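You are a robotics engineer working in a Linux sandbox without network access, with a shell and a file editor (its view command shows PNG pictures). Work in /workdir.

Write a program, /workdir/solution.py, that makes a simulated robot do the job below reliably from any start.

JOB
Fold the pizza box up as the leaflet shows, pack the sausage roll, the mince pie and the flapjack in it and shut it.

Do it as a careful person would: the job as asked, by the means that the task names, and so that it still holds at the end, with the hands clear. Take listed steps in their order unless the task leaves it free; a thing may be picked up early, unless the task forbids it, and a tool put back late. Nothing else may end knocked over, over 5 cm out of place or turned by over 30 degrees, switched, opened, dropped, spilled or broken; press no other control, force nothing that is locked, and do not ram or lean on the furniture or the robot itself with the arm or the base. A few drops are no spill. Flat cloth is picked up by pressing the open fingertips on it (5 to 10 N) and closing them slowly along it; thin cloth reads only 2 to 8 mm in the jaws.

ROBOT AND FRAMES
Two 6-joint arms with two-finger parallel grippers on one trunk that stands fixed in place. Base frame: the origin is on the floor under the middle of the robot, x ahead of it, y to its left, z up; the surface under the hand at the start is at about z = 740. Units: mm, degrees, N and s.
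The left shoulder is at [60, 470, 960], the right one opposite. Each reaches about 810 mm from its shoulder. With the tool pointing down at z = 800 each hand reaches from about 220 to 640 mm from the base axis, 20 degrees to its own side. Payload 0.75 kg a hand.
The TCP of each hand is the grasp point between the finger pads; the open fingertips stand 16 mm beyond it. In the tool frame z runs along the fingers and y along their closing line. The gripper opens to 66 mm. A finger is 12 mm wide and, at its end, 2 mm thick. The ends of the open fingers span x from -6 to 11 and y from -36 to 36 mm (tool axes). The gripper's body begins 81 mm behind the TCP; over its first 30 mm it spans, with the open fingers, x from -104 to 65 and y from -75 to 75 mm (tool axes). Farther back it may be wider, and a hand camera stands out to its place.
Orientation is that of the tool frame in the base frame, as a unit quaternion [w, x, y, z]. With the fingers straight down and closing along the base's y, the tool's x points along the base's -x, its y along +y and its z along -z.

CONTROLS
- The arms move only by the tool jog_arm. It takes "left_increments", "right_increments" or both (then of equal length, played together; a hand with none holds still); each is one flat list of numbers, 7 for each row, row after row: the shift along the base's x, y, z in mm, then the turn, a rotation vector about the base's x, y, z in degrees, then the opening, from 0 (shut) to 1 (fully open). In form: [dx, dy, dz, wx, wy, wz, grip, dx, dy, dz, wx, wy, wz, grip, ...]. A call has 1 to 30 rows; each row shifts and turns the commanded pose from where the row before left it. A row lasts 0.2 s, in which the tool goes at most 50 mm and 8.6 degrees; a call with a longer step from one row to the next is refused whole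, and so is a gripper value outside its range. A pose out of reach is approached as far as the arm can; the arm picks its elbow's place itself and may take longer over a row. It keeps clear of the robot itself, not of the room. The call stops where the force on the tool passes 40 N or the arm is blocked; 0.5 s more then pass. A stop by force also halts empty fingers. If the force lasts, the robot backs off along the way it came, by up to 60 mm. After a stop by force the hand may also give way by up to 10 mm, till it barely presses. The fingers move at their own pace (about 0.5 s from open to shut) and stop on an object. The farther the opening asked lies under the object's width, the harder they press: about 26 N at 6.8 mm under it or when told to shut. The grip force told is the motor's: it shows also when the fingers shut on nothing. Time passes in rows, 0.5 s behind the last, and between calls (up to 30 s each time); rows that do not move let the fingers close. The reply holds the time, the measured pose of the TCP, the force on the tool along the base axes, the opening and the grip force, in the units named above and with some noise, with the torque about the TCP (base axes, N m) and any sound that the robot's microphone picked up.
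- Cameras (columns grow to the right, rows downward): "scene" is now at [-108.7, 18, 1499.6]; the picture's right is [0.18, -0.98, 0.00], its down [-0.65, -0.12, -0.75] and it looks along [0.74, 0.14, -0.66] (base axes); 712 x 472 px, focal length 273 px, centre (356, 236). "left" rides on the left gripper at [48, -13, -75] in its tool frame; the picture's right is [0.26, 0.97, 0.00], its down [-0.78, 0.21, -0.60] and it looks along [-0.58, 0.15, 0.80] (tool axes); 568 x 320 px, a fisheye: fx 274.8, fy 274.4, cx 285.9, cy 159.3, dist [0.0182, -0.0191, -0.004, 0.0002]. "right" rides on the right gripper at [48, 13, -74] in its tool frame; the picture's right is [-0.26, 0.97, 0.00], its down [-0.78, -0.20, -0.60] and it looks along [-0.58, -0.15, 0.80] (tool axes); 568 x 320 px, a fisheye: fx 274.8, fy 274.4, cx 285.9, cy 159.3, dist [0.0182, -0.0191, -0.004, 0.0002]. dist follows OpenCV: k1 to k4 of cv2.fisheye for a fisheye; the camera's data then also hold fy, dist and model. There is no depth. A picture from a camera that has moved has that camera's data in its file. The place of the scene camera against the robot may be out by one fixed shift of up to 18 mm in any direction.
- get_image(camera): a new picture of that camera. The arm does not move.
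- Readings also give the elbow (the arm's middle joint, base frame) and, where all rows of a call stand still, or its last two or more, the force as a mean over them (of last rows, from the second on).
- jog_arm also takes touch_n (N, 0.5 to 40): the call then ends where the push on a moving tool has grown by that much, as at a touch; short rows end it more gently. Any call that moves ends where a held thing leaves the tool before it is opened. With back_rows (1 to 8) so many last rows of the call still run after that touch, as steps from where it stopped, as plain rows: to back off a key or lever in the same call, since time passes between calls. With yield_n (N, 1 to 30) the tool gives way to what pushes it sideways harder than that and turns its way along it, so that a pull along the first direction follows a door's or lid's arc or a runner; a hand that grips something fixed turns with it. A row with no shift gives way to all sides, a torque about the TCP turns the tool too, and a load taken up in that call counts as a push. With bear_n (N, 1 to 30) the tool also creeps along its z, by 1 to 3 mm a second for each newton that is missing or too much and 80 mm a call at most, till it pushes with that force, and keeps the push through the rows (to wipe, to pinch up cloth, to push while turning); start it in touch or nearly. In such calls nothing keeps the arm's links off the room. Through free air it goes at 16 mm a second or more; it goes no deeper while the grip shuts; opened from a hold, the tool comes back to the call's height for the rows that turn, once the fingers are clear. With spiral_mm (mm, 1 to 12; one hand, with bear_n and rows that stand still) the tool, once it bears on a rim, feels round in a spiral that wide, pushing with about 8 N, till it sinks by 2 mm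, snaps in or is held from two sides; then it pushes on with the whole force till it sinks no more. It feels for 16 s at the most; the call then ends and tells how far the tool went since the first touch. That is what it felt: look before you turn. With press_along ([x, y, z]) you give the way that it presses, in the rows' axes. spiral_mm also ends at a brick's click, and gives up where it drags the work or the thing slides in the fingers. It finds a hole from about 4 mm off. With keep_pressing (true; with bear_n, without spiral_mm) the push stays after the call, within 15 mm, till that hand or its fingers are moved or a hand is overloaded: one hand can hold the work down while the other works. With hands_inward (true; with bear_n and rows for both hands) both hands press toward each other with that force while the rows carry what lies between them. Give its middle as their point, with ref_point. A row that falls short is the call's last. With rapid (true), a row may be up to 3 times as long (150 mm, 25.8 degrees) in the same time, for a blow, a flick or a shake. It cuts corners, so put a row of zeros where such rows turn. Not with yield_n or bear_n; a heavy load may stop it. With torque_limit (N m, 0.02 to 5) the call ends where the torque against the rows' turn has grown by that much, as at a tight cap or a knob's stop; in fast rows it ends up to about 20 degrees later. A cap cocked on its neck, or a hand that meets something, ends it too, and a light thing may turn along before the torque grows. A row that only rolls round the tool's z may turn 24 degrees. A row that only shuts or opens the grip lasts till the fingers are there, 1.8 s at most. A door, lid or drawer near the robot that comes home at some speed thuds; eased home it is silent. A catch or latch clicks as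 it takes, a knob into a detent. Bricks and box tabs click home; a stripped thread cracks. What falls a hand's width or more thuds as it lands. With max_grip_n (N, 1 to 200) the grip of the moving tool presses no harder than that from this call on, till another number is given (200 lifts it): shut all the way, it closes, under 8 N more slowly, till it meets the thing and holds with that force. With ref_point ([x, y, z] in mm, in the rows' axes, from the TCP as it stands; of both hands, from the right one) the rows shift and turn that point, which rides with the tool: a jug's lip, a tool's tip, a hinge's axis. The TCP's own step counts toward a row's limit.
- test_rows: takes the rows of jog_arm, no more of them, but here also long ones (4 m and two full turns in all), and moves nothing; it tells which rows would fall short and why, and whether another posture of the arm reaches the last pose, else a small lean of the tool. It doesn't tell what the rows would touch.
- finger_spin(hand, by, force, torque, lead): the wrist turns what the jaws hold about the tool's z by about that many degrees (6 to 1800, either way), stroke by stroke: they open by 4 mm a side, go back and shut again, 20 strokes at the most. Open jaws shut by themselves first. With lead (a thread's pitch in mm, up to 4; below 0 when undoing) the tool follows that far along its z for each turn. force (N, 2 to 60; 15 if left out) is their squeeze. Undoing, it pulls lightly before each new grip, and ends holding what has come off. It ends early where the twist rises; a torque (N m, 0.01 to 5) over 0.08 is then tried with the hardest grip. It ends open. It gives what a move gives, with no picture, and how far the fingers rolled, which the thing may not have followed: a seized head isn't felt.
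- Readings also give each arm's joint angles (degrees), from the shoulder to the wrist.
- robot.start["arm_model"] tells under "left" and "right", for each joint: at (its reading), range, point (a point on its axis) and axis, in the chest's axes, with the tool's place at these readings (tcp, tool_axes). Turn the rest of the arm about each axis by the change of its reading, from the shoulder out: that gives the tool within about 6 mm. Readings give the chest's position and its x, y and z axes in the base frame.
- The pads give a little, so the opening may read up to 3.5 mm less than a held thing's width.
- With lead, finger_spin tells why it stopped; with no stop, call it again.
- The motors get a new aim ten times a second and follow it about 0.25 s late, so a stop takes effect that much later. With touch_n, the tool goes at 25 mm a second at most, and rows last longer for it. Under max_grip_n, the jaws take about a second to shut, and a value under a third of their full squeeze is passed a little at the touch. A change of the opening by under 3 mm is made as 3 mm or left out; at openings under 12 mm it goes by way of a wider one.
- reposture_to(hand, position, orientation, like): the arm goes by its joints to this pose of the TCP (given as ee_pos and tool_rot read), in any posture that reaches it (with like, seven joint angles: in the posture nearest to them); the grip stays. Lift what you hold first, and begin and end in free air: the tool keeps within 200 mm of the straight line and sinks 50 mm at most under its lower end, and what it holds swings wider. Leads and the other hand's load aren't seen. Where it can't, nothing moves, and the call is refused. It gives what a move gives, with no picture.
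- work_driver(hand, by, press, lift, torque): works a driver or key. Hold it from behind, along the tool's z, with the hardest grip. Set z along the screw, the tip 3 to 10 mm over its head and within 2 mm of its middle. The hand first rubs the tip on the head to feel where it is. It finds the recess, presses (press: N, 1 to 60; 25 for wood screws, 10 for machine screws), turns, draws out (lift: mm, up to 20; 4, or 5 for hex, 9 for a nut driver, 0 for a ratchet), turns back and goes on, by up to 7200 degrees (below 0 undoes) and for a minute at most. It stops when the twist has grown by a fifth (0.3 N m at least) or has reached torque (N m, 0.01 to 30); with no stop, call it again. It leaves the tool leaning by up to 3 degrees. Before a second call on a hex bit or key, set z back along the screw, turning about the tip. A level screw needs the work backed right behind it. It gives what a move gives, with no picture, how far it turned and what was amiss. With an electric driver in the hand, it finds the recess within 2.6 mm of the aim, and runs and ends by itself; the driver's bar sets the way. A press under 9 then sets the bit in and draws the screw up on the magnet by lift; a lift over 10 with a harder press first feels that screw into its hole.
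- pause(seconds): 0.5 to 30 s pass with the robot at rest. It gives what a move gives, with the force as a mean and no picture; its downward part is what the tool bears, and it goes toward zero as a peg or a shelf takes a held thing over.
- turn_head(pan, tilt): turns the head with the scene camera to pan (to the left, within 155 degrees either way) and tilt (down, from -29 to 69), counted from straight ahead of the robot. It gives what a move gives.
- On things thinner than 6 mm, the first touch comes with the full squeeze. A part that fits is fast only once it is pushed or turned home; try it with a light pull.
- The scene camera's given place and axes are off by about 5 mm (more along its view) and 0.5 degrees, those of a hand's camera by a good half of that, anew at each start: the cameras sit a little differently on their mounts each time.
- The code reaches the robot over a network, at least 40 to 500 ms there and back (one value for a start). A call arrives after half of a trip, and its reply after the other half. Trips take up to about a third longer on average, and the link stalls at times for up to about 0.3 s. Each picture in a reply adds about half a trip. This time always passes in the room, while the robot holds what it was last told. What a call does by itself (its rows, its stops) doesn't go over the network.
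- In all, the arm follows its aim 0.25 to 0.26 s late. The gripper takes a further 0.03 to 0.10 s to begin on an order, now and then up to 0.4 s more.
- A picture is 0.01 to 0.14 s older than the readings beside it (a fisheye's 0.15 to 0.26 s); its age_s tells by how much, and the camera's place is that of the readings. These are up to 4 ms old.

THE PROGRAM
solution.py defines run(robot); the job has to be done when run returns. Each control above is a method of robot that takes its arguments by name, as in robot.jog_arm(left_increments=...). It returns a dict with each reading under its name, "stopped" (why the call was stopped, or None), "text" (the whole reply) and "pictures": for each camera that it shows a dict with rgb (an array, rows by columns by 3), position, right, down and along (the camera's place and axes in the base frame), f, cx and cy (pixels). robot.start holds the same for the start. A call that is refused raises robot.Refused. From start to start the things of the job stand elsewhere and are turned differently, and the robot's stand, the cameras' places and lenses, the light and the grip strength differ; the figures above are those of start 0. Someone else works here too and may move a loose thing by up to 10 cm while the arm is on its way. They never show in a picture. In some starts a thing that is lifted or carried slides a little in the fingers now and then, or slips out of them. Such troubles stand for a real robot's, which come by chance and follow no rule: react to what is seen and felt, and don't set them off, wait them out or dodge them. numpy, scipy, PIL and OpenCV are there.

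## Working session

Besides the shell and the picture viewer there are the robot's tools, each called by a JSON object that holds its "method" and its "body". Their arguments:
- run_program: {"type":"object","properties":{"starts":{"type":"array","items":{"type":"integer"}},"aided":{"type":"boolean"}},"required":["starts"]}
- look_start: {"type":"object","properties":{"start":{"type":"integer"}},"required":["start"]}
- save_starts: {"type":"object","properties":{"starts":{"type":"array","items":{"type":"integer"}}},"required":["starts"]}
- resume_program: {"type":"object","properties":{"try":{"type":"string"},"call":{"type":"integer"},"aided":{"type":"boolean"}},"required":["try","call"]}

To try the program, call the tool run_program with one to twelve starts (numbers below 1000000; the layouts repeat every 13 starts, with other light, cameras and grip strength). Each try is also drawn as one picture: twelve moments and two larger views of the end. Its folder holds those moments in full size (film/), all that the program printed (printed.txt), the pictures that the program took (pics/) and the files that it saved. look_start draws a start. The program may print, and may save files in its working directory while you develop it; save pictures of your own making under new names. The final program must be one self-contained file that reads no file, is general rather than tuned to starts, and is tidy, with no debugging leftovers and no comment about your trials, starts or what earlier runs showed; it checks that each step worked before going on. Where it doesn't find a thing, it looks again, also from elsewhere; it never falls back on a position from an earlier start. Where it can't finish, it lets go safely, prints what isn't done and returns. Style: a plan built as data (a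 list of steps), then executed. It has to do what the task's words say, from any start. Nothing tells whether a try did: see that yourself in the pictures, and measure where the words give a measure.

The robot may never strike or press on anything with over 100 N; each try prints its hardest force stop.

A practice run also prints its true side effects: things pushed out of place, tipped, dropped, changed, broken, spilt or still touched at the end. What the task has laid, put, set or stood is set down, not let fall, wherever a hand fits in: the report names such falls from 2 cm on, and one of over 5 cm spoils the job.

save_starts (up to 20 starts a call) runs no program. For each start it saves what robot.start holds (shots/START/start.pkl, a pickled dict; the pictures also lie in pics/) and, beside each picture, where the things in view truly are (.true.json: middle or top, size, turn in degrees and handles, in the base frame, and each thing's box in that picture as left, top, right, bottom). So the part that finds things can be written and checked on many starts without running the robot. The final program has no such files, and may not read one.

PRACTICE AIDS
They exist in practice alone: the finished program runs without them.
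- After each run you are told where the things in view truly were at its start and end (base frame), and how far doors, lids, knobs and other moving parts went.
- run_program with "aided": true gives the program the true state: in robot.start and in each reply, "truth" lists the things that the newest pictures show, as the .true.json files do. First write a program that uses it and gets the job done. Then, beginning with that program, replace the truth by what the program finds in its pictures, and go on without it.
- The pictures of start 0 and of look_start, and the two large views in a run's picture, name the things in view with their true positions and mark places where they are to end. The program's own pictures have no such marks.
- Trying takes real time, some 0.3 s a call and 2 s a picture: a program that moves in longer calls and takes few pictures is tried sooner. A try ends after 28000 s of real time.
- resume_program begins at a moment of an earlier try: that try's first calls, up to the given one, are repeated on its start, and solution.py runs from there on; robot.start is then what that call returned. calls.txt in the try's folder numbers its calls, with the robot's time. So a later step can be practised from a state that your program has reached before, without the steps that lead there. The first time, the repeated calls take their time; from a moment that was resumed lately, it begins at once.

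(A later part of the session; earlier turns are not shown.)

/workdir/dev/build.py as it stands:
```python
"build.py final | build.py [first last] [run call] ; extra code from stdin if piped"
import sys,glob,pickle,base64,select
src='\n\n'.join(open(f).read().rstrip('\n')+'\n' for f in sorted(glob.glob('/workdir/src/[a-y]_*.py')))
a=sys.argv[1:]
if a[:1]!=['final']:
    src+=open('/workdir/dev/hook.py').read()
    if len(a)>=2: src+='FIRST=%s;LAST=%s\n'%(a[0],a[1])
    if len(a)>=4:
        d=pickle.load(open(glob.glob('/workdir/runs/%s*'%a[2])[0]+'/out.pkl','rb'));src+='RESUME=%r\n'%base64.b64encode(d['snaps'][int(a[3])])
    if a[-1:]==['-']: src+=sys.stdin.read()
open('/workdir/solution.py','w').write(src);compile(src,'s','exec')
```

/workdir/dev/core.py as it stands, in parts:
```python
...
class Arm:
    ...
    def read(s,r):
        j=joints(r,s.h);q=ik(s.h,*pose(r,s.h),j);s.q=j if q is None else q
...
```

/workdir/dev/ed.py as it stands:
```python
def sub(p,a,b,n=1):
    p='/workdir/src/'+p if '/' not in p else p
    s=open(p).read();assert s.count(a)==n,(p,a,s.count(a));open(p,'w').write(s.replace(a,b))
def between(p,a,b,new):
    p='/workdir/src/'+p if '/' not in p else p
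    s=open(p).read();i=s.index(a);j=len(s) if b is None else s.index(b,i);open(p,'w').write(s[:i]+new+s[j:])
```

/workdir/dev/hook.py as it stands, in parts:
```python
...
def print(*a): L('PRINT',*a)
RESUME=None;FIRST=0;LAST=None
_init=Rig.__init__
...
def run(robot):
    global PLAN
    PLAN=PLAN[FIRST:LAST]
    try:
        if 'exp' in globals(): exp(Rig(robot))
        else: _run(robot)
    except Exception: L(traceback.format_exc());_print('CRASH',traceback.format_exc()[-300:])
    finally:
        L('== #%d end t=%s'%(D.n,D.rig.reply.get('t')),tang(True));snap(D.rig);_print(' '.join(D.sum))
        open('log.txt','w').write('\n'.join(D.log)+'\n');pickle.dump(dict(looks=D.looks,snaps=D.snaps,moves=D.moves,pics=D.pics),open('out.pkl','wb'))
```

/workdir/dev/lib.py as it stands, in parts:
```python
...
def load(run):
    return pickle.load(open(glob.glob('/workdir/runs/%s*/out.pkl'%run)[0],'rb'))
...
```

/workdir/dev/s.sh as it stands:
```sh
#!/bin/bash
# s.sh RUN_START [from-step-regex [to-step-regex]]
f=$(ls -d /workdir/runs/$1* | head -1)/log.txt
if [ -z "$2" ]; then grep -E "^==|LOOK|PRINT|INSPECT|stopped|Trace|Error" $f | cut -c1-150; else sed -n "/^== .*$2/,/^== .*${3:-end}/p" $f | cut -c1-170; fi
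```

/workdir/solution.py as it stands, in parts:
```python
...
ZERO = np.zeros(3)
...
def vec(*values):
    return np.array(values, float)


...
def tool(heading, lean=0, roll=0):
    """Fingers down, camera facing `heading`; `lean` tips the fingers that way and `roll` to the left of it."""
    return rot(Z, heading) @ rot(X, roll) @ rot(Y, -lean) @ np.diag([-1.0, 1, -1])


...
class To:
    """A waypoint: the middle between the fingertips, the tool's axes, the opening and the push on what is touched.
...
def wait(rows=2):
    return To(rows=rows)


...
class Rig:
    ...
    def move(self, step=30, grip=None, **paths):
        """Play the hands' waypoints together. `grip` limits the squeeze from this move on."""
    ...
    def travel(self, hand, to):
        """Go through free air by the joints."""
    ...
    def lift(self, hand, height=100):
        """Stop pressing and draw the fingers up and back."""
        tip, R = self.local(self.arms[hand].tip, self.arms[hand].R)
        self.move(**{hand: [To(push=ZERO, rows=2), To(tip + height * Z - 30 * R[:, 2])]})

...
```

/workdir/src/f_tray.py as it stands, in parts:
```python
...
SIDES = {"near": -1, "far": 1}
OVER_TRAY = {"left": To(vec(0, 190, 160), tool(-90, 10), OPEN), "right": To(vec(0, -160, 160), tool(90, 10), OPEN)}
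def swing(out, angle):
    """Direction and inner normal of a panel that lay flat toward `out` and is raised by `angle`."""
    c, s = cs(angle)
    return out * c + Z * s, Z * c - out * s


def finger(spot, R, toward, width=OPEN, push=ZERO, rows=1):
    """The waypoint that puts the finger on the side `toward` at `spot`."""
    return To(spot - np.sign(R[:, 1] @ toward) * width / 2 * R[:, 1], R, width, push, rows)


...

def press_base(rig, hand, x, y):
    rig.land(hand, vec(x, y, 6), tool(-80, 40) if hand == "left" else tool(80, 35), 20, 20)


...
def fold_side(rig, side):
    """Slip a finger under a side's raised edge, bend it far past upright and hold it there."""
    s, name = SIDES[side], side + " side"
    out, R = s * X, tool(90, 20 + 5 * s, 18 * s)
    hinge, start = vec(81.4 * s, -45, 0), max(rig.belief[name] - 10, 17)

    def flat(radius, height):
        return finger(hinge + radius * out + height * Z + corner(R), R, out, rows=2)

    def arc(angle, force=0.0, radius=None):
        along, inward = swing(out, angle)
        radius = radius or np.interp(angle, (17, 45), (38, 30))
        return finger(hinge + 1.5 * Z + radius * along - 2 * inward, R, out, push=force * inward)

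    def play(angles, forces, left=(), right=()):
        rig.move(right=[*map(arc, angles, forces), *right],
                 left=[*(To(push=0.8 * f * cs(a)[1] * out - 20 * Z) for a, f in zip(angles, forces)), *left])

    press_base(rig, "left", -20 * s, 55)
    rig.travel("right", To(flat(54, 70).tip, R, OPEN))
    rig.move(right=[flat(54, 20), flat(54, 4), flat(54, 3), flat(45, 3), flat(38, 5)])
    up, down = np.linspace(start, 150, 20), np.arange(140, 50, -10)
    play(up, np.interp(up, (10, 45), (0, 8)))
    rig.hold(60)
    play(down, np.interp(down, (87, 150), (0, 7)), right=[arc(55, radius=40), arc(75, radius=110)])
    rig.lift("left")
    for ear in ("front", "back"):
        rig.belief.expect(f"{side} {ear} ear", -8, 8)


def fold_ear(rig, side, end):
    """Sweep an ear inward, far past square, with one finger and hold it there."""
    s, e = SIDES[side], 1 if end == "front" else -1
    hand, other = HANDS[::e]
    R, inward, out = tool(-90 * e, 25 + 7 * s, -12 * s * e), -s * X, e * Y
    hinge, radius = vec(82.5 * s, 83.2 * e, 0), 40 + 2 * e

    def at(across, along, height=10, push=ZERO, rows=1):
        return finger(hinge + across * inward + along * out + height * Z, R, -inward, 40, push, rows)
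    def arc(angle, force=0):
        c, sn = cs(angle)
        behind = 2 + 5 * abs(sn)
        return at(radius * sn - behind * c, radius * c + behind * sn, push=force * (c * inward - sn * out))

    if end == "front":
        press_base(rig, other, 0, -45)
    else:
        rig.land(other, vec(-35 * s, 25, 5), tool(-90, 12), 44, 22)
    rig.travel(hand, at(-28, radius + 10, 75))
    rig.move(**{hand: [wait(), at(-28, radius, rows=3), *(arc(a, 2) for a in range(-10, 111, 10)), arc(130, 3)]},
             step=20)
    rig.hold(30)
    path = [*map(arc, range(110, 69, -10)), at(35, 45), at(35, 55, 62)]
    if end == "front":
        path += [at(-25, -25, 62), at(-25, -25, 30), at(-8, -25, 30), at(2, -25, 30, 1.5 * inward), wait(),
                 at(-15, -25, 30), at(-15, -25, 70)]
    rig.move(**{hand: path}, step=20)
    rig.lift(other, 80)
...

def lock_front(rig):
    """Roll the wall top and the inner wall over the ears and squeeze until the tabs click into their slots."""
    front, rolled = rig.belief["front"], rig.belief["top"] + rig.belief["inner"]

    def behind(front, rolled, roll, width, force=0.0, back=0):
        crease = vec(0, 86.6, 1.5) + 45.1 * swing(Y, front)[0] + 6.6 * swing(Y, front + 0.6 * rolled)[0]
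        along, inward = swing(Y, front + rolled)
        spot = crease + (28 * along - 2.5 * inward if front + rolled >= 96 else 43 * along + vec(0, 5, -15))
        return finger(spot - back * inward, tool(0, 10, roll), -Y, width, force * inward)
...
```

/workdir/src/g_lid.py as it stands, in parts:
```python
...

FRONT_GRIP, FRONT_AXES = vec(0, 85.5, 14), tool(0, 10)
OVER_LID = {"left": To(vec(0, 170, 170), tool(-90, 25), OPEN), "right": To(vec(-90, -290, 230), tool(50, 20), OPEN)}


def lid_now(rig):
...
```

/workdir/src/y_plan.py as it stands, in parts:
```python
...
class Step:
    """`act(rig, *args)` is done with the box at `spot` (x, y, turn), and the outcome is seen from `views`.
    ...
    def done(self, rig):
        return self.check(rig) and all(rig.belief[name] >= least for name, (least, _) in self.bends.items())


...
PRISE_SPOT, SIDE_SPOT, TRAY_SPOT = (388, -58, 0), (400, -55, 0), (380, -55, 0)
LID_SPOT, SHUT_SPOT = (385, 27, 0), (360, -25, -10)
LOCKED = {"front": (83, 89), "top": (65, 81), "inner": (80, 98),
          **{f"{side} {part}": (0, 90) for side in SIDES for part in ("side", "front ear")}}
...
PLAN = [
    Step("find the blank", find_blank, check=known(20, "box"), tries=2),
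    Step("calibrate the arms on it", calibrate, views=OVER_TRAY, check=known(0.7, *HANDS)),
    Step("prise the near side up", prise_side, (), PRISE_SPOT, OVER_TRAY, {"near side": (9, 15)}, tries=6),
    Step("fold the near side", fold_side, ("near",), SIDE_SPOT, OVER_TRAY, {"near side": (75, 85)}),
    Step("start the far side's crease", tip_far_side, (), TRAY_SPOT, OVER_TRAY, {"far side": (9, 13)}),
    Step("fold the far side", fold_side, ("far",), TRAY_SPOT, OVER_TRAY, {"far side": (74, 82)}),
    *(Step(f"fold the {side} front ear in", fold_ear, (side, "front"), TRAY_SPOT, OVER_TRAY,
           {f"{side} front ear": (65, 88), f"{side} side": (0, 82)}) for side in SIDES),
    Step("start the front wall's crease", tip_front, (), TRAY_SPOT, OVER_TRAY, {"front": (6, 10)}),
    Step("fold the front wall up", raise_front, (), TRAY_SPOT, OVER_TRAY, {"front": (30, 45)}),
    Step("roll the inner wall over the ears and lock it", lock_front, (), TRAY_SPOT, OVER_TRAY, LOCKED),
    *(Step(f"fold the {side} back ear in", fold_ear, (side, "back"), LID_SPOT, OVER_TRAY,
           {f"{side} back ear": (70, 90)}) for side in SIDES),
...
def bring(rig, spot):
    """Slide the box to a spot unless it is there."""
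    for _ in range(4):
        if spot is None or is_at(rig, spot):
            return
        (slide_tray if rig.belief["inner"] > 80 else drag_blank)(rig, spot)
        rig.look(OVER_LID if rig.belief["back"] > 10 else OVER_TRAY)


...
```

```bash
cd /workdir; python - <<'E'
exec(open('dev/ed.py').read())
between('f_tray.py','def lock_front(rig):',None,'''def rolling(front, rolled, roll=-25, width=50, force=0.0, clear=0):
    """The inner finger on the outside of the inner wall, which is `rolled` over from the line of the front wall."""
    crease = vec(0, 86.6, 1.5) + 45.1 * swing(Y, front)[0] + 6.6 * swing(Y, front + 0.6 * rolled)[0]
    along, inward = swing(Y, front + rolled)
    spot = crease + (28 * along - 2.5 * inward if front + rolled >= 96 else 43 * along + vec(0, 5, -15))
    return finger(spot - clear * inward, tool(0, 10, roll), -Y, width, force * inward)


def roll_level(rig, upright, leaning):
    """Push the front wall to `upright`, then roll the inner wall over the ears while the front goes to `leaning`."""
    front, rolled = rig.belief["front"], rig.belief["top"] + rig.belief["inner"]
    first = rolling(front, min(rolled, 60), clear=20)
    press_base(rig, "right", 0, -30)
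    rig.travel("left", To(first.tip + 50 * Z, first.R, first.width))
    rig.move(left=[first, *(rolling(a, min(rolled, 60), force=2.5) for a in np.linspace(front, upright, 9)),
                   *(rolling(np.interp(a, (40, 90), (upright, leaning)), a, -25, 50 - a / 22, min(7, 3 + a / 8))
                     for a in np.arange(min(rolled, 60), 95, 9))])


def crease_inner(rig):
    """Break the wall top's creases in. Stiff ones push the front wall past upright and the ears out of place."""
    roll_level(rig, 87, 84)
    rig.move(left=[*(rolling(45 + 39 * k, 35 + 55 * k) for k in np.linspace(0.9, 0, 6)), rolling(45, 35, clear=30)])
    rig.lift("left", 40)
    rig.lift("right")


def lock_front(rig):
    """Roll the inner wall down behind the ears, squeeze the walls together and stroke the tabs into their slots."""
    roll_level(rig, 87, 80)
    rig.move(left=[rolling(80, 105, -20, 46, 7), rolling(81, 117, -12, 44, 7), rolling(83, 128, -5, 40, 7),
                   To(rolling(86, 135, 0, 36).tip, FRONT_AXES, 36, -8 * Z),
                   To(vec(0, 77, 16), width=26, push=-5 * Z, rows=3)])
    rig.clicks = 0
    for _ in range(3):
        rig.move(left=[To(vec(0, 83, 13), width=0, push=ZERO, rows=4), wait(4)], grip=200)
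        rig.move(left=[To(vec(0, 85, 12), rows=2), To(vec(0, 85, 8), push=-24 * Z, rows=6), wait()], grip=16)
        if rig.clicks >= 2:
            break
        rig.move(left=[To(width=14, push=ZERO, rows=2), To(vec(0, 82, 16), rows=3)])
    rig.move(left=[To(push=ZERO), To(width=44), wait(), To(vec(0, 85, 110))], grip=200)
    rig.lift("right")
''')
sub('g_lid.py','FRONT_GRIP, FRONT_AXES = vec(0, 85.5, 14), tool(0, 10)\n','')
sub('f_tray.py','''def press_base(rig, hand, x, y):''','''FRONT_GRIP, FRONT_AXES = vec(0, 85.5, 14), tool(0, 10)


def press_base(rig, hand, x, y):''')
sub('f_tray.py','def fold_ear(rig, side, end):','def fold_ear(rig, side, end, sweep):')
sub('f_tray.py','*(arc(a, 2) for a in range(-10, 111, 10)), arc(130, 3)]','*(arc(a, 2) for a in range(-10, 111, 10)), arc(sweep, 3)]')
sub('f_tray.py','np.linspace(start, 150, 20)','np.linspace(start, 153, 20)')
sub('y_plan.py','''fold_ear, (side, "front"), TRAY_SPOT, OVER_TRAY,
           {f"{side} front ear": (65, 88), f"{side} side": (0, 82)}) for side in SIDES),''','''fold_ear, (side, "front", sweep), TRAY_SPOT, OVER_TRAY,
           {f"{side} front ear": (65, 82), f"{side} side": (0, 82)}) for side, sweep in (("near", 117), ("far", 133))),''')
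sub('y_plan.py','(side, "back"), LID','(side, "back", 130), LID')
sub('y_plan.py','''    Step("roll the inner''','''    Step("crease the wall top", crease_inner, (), TRAY_SPOT, OVER_TRAY,
         {"front": (0, 48), "top": (0, 28), "inner": (0, 12)}, lambda rig: rig.belief["top"] + rig.belief["inner"] > 22),
    Step("roll the inner''')
sub('y_plan.py','"inner": (80, 98)','"inner": (75, 98)')
sub('y_plan.py','rig.belief["inner"] > 80','rig.belief["inner"] > 70')
sub('y_plan.py','all(rig.belief[name] >= least for','all(not least or rig.belief[name] >= least for')
# multi-snapshot dev build
open('dev/build.py','w').write('''"build.py final | build.py first last | build.py RUN:CALL:FIRST:LAST ... ; '-' appends stdin"
import sys,glob,pickle,base64,zlib
src='\\n\\n'.join(open(f).read().rstrip('\\n')+'\\n' for f in sorted(glob.glob('/workdir/src/[a-y]_*.py')))
a=sys.argv[1:]
if a[:1]!=['final']:
    src+=open('/workdir/dev/hook.py').read()
    for x in a:
        if ':' in x:
            run,call,first,last=x.split(':');s=pickle.load(open(glob.glob('/workdir/runs/%s*'%run)[0]+'/out.pkl','rb'))['snaps'][int(call)]
            src+='RESUMES.append((%r,%r,%s,%s))\\n'%(pickle.loads(s)['reply'],base64.b64encode(s),first,last)
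    if len(a)>=2 and ':' not in a[0]: src+='FIRST=%s;LAST=%s\\n'%(a[0],a[1])
    if a[-1:]==['-']: src+=sys.stdin.read()
open('/workdir/solution.py','w').write(src);compile(src,'s','exec')
''')
sub('dev/hook.py','RESUME=None;FIRST=0;LAST=None','RESUME=None;FIRST=0;LAST=None;RESUMES=[]')
sub('dev/hook.py','''    global PLAN
''','''    global PLAN,RESUME,FIRST,LAST
    if RESUMES:
        key=lambda r:np.r_[r['left_ee_pos'],r['right_ee_pos'],r['t']]
        _,RESUME,FIRST,LAST=min(RESUMES,key=lambda r:np.abs(key(r[0])-key(robot.start)).sum())
''')
E
grep -n "^==" runs/060_start0/log.txt | tail -5; grep -n "^==" runs/060_start4/log.txt | tail -3; python dev/build.py 060_start2:236:10:12 060_start6:221:10:12 060_start0:408:19:24 060_start4:359:19:24; grep -c . solution.py; tail -c 100 solution.py
```

```text
134:== #344 fold the near wing in t=902.1
141:== #361 fold the flap in t=940.1
152:== #391 crease the flap past square t=1001.7
160:== #408 pack the sausage roll t=1076.5
201:== #495 end t=1210.9 fr=90 to=78 in=101 li=10 fl=102 ns=89 fs=89 nbe=103 nw=56 fw=56
138:== #342 crease the flap past square t=814.3
147:== #359 pack the sausage roll t=881.2
183:== #441 end t=974.1 fr=90 to=79 in=100 li=13 fl=104 ns=89 fs=89 nbe=103 nw=56 fw=56
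1211
N5YXeUR8BZQAAAAAAAjAR0aWx0lEsAjApmb290X3RvcF96lF2UKEdAhyAAAAAAAEdAj2gAAAAAAGVok0skdXV1Lg==',19,24))
```

{"method": "resume_program", "body": {"try": "060_start2", "call": 236, "aided": true}}

```text
start 2: the program ran to its end; ended at 606 s after 43 calls; force stops 0; side effects: none; picture: runs/062_start2/film.png
truly, at the start (base frame, mm): pizza box middle [429.0, -110.0, 742.0], turned -159.0 degrees; sausage roll middle [474.0, 226.0, 759.0], turned -10.0 degrees; pizza box inside top [430.0, -112.0, 743.0], turned -159.0 degrees; mince pie middle [495.0, 308.0, 759.0], turned -14.0 degrees; flapjack middle [516.0, 391.0, 757.0], turned -19.0 degrees; slate board middle [495.0, 308.0, 744.0], turned -14.0 degrees; pizza box right front ear middle [292.0, -42.0, 742.0], turned to 0.0 degrees (shut 90.0, open 0.0); pizza box front wall middle [391.0, -8.0, 742.0], turned to -0.0 degrees (shut 90.0, open 0.0); pizza box wall top middle [381.0, 16.0, 742.0], turned to 0.0 degrees (shut 90.0, open 0.0); pizza box right side middle [331.0, -147.0, 742.0], turned to -0.0 degrees (shut 90.0, open 0.0); pizza box inner wall middle [373.0, 40.0, 742.0], turned to 0.0 degrees (shut 90.0, open 0.0); pizza box left front ear middle [487.0, 31.0, 742.0], turned to 0.0 degrees (shut 90.0, open 0.0); pizza box left side middle [526.0, -74.0, 742.0], turned to -0.0 degrees (shut 90.0, open 0.0); pizza box right back ear middle [370.0, -248.0, 742.0], turned to -0.0 degrees (shut 90.0, open 0.0); pizza box back wall middle [467.0, -212.0, 742.0], turned to -0.0 degrees (shut 90.0, open 0.0); pizza box left back ear middle [564.0, -175.0, 742.0], turned to -0.0 degrees (shut 90.0, open 0.0)
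truly, at the end (base frame, mm): pizza box middle [386.0, -64.0, 742.0], turned 178.0 degrees; sausage roll middle [474.0, 226.0, 759.0], turned -10.0 degrees; pizza box inside top [386.0, -66.0, 743.0], turned 178.0 degrees; mince pie middle [495.0, 308.0, 759.0], turned -14.0 degrees; flapjack middle [516.0, 391.0, 757.0], turned -19.0 degrees; pizza box wall top middle [389.0, 19.0, 787.0], turned to 79.8 degrees (shut 90.0, open 0.0); pizza box right back ear middle [299.0, -170.0, 764.0], turned to -0.6 degrees (shut 90.0, open 0.0); pizza box left back ear middle [464.0, -176.0, 764.0], turned to -1.1 degrees (shut 90.0, open 0.0); pizza box lid middle [378.0, -277.0, 741.0], turned to 0.1 degrees (shut 90.0, open 0.0); pizza box back wall middle [382.0, -173.0, 742.0], turned to -0.1 degrees (shut 90.0, open 0.0); pizza box front wall middle [389.0, 23.0, 764.0], turned to 89.5 degrees (shut 90.0, open 0.0); pizza box inner wall middle [389.0, 16.0, 766.0], turned to 99.2 degrees (shut 90.0, open 0.0); pizza box right front ear middle [335.0, 21.0, 765.0], turned to 89.6 degrees (shut 90.0, open 0.0); pizza box left lid wing middle [472.0, -284.0, 742.0], turned to 1.3 degrees (shut 90.0, open 0.0); pizza box right lid wing middle [283.0, -277.0, 742.0], turned to 0.1 degrees (shut 90.0, open 0.0); pizza box lid flap middle [374.0, -377.0, 742.0], turned to 0.1 degrees (shut 90.0, open 0.0)
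truly, parts that move: pizza box right front ear turns from 90 (shut) to 0 (open) degrees: 0 at the start, 0 to 108.9 on the way, 89.6 at the end; pizza box front wall turns from 90 (shut) to 0 (open) degrees: -0 at the start, -0 to 92.5 on the way, 89.5 at the end; pizza box wall top turns from 90 (shut) to 0 (open) degrees: 0 at the start, 0 to 97.4 on the way, 79.8 at the end; pizza box right side turns from 90 (shut) to 0 (open) degrees: -0 at the start, -0 to 91.4 on the way, 88.7 at the end; pizza box inner wall turns from 90 (shut) to 0 (open) degrees: 0 at the start, 0 to 108.8 on the way, 99.2 at the end; pizza box left front ear turns from 90 (shut) to 0 (open) degrees: 0 at the start, 0 to 109.3 on the way, 89.6 at the end; pizza box left side turns from 90 (shut) to 0 (open) degrees: -0 at the start, -0 to 90 on the way, 88.7 at the end; pizza box right back ear turns from 90 (shut) to 0 (open) degrees: -0 at the start, -0.6 to -0 on the way, -0.6 at the end
1 1
```

{"method": "resume_program", "body": {"try": "060_start0", "call": 408, "aided": true}}

```text
start 0: the program ran to its end; ended at 1291 s after 115 calls; force stops 0; side effects: none; picture: runs/063_start0/film.png
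truly, at the start (base frame, mm): pizza box middle [434.0, -53.0, 742.0], turned 168.0 degrees; sausage roll middle [470.0, 212.0, 759.0], turned -8.0 degrees; pizza box inside top [434.0, -55.0, 743.0], turned 168.0 degrees; mince pie middle [487.0, 295.0, 759.0], turned -12.0 degrees; flapjack middle [505.0, 378.0, 757.0], turned -17.0 degrees; slate board middle [487.0, 295.0, 744.0], turned -12.0 degrees; pizza box right side middle [332.0, -31.0, 742.0], turned to -0.0 degrees (shut 90.0, open 0.0); pizza box right back ear middle [310.0, -137.0, 742.0], turned to -0.0 degrees (shut 90.0, open 0.0); pizza box back wall middle [411.0, -160.0, 742.0], turned to -0.0 degrees (shut 90.0, open 0.0); pizza box right front ear middle [356.0, 78.0, 742.0], turned to -0.0 degrees (shut 90.0, open 0.0); pizza box right lid wing middle [296.0, -244.0, 741.0], turned to 0.0 degrees (shut 90.0, open 0.0); pizza box front wall middle [458.0, 54.0, 742.0], turned to -0.0 degrees (shut 90.0, open 0.0); pizza box inner wall middle [469.0, 104.0, 742.0], turned to 0.0 degrees (shut 90.0, open 0.0); pizza box lid middle [389.0, -261.0, 741.0], turned to 0.0 degrees (shut 90.0, open 0.0); pizza box left side middle [536.0, -75.0, 742.0], turned to -0.0 degrees (shut 90.0, open 0.0); pizza box left back ear middle [513.0, -181.0, 742.0], turned to -0.0 degrees (shut 90.0, open 0.0)
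truly, at the end (base frame, mm): pizza box wall top middle [393.0, 70.0, 787.0], turned to 77.5 degrees (shut 90.0, open 0.0); pizza box front wall middle [394.0, 73.0, 764.0], turned to 89.5 degrees (shut 90.0, open 0.0); pizza box inner wall middle [392.0, 66.0, 766.0], turned to 101.3 degrees (shut 90.0, open 0.0); slate board middle [487.0, 295.0, 744.0], turned -12.0 degrees; pizza box back wall middle [341.0, -92.0, 764.0], turned to 90.7 degrees (shut 90.0, open 0.0); pizza box lid middle [366.0, -14.0, 783.0], turned to 91.9 degrees (shut 90.0, open 0.0); pizza box right side middle [290.0, 15.0, 764.0], turned to 90.0 degrees (shut 90.0, open 0.0); pizza box right lid wing middle [293.0, 12.0, 765.0], turned to 87.6 degrees (shut 90.0, open 0.0); pizza box left side middle [445.0, -35.0, 764.0], turned to 89.7 degrees (shut 90.0, open 0.0)
truly, parts that move: pizza box right side turns from 90 (shut) to 0 (open) degrees: -0 at the start, -0 to 146.3 on the way, 90 at the end; pizza box right back ear turns from 90 (shut) to 0 (open) degrees: -0 at the start, -27.9 to 171.9 on the way, 102.6 at the end; pizza box back wall turns from 90 (shut) to 0 (open) degrees: -0 at the start, -1.8 to 90.8 on the way, 90.7 at the end; pizza box right front ear turns from 90 (shut) to 0 (open) degrees: -0 at the start, -27.9 to 166.7 on the way, 89.6 at the end; pizza box right lid wing turns from 90 (shut) to 0 (open) degrees: 0 at the start, 0 to 87.6 on the way, 87.6 at the end; pizza box front wall turns from 90 (shut) to 0 (open) degrees: -0 at the start, -0 to 90.9 on the way, 89.5 at the end; pizza box inner wall turns from 90 (shut) to 0 (open) degrees: 0 at the start, 0 to 108.5 on the way, 101.3 at the end; pizza box lid turns from 90 (shut) to 0 (open) degrees: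 0 at the start, -1.7 to 91.9 on the way, 91.9 at the end
1 1 1 1 1
```

```bash
cd /workdir; ls runs | tail -3
```

```text
061_start2
062_start2
063_start0
```

```bash
cd /workdir; dev/s.sh 062_start2 "crease"; dev/s.sh 063_start0 "pack the saus"
```

```text
== #236 crease the wall top t=528.3
#238 travel<land fr=43 ns=83 fs=76 nfe=96 ffe=79
#239 land<press_bas r (0,-30,6) e(0,-0,0) F(-2,-5,21) w20.0  
#242 roll_leve<crease_in l (-2,79,48) e(-2,-1,0) F(-4,5,11) w47.0  fr=92 to=63 in=12 fs=82 nfe=109 ffe=109
#243 crease_in<counted l (2,184,53) e(2,-2,2) F(7,-6,-4) w50.1  fr=49 to=29 in=2 nfe=97 ffe=80
#253 LOOK look<look ok 79%/77%/1367 [378. -62.  -2.] d [-5.9  0.2  0. ] fr=48/49 to=30/29 in=1/2
== #253 roll the inner wall over the ears and lock it t=554.8
#256 land<press_bas r (-0,-30,6) e(-0,0,0) F(-6,-8,26) w20.0  
#259 roll_leve<lock_fron l (-5,78,46) e(-5,-4,-0) F(-4,3,9) w45.5  fr=90 to=67 in=14 ffe=101
  #260 stopped in row 9 (left hand): the held thing left the tool; the commanded pose is now the measured one
#261 lock_fron<counted l (-2,77,15) e(-2,0,-1) F(-6,10,-1) w25.8  to=97 in=58 ns=91 fs=90 nfe=90 ffe=90
#262 lock_fron<counted l (2,79,21) e(2,-4,8) F(7,-12,-7) w17.8 b(4,0,-1,2) to=83 in=82
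#263 lock_fron<counted l (1,82,15) e(1,-3,7) F(-4,4,22) w17.1 b(3,2,-0,0) to=80 in=86
#264 lock_fron<counted l (4,80,23) e(4,-2,7) F(0,0,-9) w16.0 b(5,-1,-1,2) to=78 in=90 ns=89
#265 lock_fron<counted l (4,81,22) e(4,-2,9) F(2,-2,2) w13.2 b(5,-1,-1,2) to=73 in=99
#266 lock_fron<counted l (2,83,13) e(2,-2,5) F(3,-6,20) w9.7 b(4,0,-0,0) to=70 in=109
#267 lock_fron<counted l (5,81,26) e(5,-1,10) F(2,-0,-8) w13.6 b(4,-1,-0,2) to=73 in=99
#268 lock_fron<counted l (4,79,24) e(4,-4,11) F(1,-0,3) w9.2 b(3,-4,-1,1) to=70 in=108
  #269 heard: click, click
#269 lock_fron<counted l (2,82,18) e(2,-3,10) F(-2,1,24) w8.5  to=80 in=100
#270 lock_fron<counted l (5,80,122) e(5,-5,12) F(0,0,-6) w43.5  
#279 LOOK look<look ok 77%/65%/1322 [380. -65.  -2.] d [-6.4 -0.7 -0.2] fr=87/90 to=99/80 in=88/99 ns=84/~89 nfe=92/90 fs=90/~89 ffe=96/90
PRINT Done: the box is folded, packed and shut.
== #279 end t=605.8 fr=90 to=80 in=99 nfe=90
== #408 pack the sausage roll t=1076.5
#414 INSPECT sausage roll ok ['86%', '43%', '79%'] [462. 211. 748. 172.] from [-2. -1.  0.  2.] err [-0.8  0.5  0.3 -0.2] tilt 0
#415 pack<counted l (65,193,55) e(1,0,2) F(-6,3,2) w65.9  fr=90 to=78 in=101 li=10 fl=102 ns=89 fs=89 nfe=90 nw=56 fw=56
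#417 INSPECT sausage roll ok ['83%', '24%', '78%'] [462. 211. 747. 172.] from [ 1. -0. -1.  0.] err [-0.3  0.2 -0.7 -0.1] tilt 0
#418 pack<counted l (80,191,14) e(1,1,1) F(-1,-0,4) w65.9  
#419 pack<counted l (80,191,13) e(1,1,-1) F(1,-1,2) w33.0  
#420 pack<counted l (80,192,48) e(1,2,-1) F(0,-1,-7) w33.0  
#421 pack<counted l (32,151,47) e(-0,1,-1) F(-7,3,2) w33.0  fbe=96
#422 pack<counted l (29,-28,65) e(-3,1,-1) F(-9,10,1) w33.0  ba=40 nbe=103
#423 pack<counted l (29,-29,8) e(-3,0,-0) F(-6,7,6) w33.2  
#424 pack<counted l (33,-31,69) e(1,-2,1) F(2,-2,-5) w43.0  
#425 pack<counted l (32,27,103) e(-0,-2,0) F(9,-9,-3) w65.9  
#427 INSPECT sausage roll ok ['86%', '39%', '82%'] [415.  -9. 743.  91.] from [-4. -1. -0. -0.] err [-0.4 -0.  -0.3 -0.3] tilt 0
#433 LOOK look<look ok 76%/69%/1510 [386.  20.   1.] d [-7.6 -0.5  0.2] to=96/78 in=94/101 nfe=80/90
== #433 pack the mince pie t=1120.9
#439 INSPECT mince pie ok ['52%', '84%', '46%'] [479. 295. 748.  -1.] from [-1. -1.  0. -1.] err [-0.8  1.   0.3 11.3] tilt 0
#440 pack<counted l (84,278,53) e(0,-1,-0) F(-6,2,1) w65.9  
#442 INSPECT mince pie ok ['17%', '83%', '24%'] [480. 295. 747.  -2.] from [ 1. -1. -1. -1.] err [ 0.4  0.4 -0.8 10.3] tilt 0
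#443 pack<counted l (98,272,13) e(-1,-1,0) F(-2,1,3) w65.9  
#444 pack<counted l (98,270,13) e(-1,-3,-0) F(-1,0,3) w48.9  
#445 pack<counted l (97,271,50) e(-1,-1,1) F(1,0,-7) w48.9  
#446 pack<counted l (-2,149,48) e(-2,-1,0) F(-6,4,2) w48.9  
#447 pack<counted l (-2,37,67) e(-2,-2,1) F(-6,8,2) w48.9  
#448 pack<counted l (-2,37,8) e(-2,-2,-0) F(0,0,3) w47.9  
#449 pack<counted l (-0,36,68) e(-0,-3,-0) F(1,-0,-6) w57.8  
#450 pack<counted l (-0,97,104) e(-0,0,1) F(7,-7,-2) w65.7  
#452 INSPECT mince pie ok ['49%', '78%', '33%'] [383.  57. 743.  91.] from [-3. -2. -0. -0.] err [  0.7   0.6  -0.4 -11.2] tilt 0
#458 LOOK look<look ok 76%/72%/1519 [386.  20.   1.] d [-7.6 -0.8  0.2] to=95/78 in=93/101
== #458 pack the flapjack t=1162.6
#464 INSPECT flapjack ok ['70%', '47%', '85%'] [498. 378. 748. 163.] from [-2. -2.  0.  3.] err [ 0.6  0.5  0.3 -0.1] tilt 0
#465 pack<counted l (104,359,54) e(-0,-1,0) F(-6,2,2) w65.7  
#467 INSPECT flapjack ok ['70%', '22%', '84%'] [499. 377. 747. 163.] from [ 1. -1. -1. -0.] err [ 1.5 -0.2 -0.7 -0.2] tilt 0
#468 pack<counted l (119,353,14) e(-0,-2,1) F(1,-1,3) w65.7  
#469 pack<counted l (118,354,13) e(-0,-1,-0) F(-3,2,5) w34.4  
#470 pack<counted l (118,354,48) e(-1,-1,-2) F(1,1,-7) w34.4  
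#471 pack<counted l (-33,147,48) e(-1,-3,-0) F(-5,4,3) w34.4  
#472 pack<counted l (-33,-31,66) e(-1,-1,-0) F(-6,9,0) w34.4  
#473 pack<counted l (-35,-31,10) e(-3,-1,2) F(-1,3,6) w34.4  
#474 pack<counted l (-34,-30,68) e(-2,-0,0) F(0,-1,-6) w44.5  
#475 pack<counted l (-31,27,101) e(1,-1,-2) F(7,-8,-4) w65.5  
#477 INSPECT flapjack ok ['72%', '46%', '84%'] [352. -13. 742.  91.] from [-2. -3. -1.  0.] err [ 0.  -1.5 -0.8  0.2] tilt 0
#483 LOOK look<look ok 77%/72%/1517 [386.  20.   1.] d [-7.6 -0.9  0.2] to=96/78 in=93/101
== #483 lower the lid with its wings inside t=1206.6
#487 grip_fron<slide_tra l (-0,84,14) e(-0,-1,0) F(-4,5,17) w8.4  
#488 slide_tra<bring l (-9,40,14) e(2,1,0) F(0,3,2) w8.4 b(-22,-44,-10,0) 
#489 free_fron<slide_tra l (3,84,104) e(3,-2,0) F(0,-1,-5) w40.3 b(-22,-44,-10,0) 
#496 LOOK look<bring ok 76%/72%/1580 [364. -24.  -9.] d [-7.9 -1.2  0.1] to=95/78 in=93/101 nbe=108/103
#500 tuck_wing<counted r (67,-102,161) e(0,-0,-1) F(-7,-5,0) w65.7  ba=71 li=14
#501 tuck_wing<counted l (-86,-92,169) e(2,0,2) F(-5,9,0) w43.9  
#502 pinch<tuck_wing l (-86,-93,169) e(2,-0,2) F(-1,3,1) w1.9  
#503 tuck_wing<counted l (-63,32,102) e(13,8,0) F(-1,3,5) w2.7 b(15,-4,-6,2) ba=88 li=57 nw=86 fw=109
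#503 tuck_wing<counted r (54,10,106) e(6,-5,-1) F(-1,-10,4) w65.9 b(15,-4,-6,2) 
#504 tuck_wing<counted l (-94,117,113) e(3,-2,-1) F(3,-1,-8) w7.3 b(-5,12,-9,0) fw=86
#504 tuck_wing<counted r (50,17,102) e(-2,1,-4) F(-5,-5,3) w65.7 b(-5,12,-9,0) 
#505 tuck_wing<counted r (69,26,130) e(0,-1,4) F(1,0,-5) w65.7 b(-4,13,-9,0) li=67
#512 LOOK look<look ok 74%/67%/901 [358. -12. -18.] d [-9.6 -1.7  0.4] to=91/78 ba=93/91 li=65/67 nbe=108/103 nw=77/86 fw=58/86
== #512 press the lid shut t=1268.5
#515 press_lid<counted l (-0,52,45) e(-0,4,-5) F(1,1,12) w39.9  li=92
#523 LOOK look<look ok 77%/71%/1125 [358. -12. -18.] d [-10.   -2.5   0.4] fr=84/90 to=96/78 in=96/101 li=88/92 nw=79/88
PRINT Done: the box is folded, packed and shut.
== #523 end t=1288.9 fr=90 to=78 in=101 ba=91 li=92 ns=90 fs=90 nw=88
```

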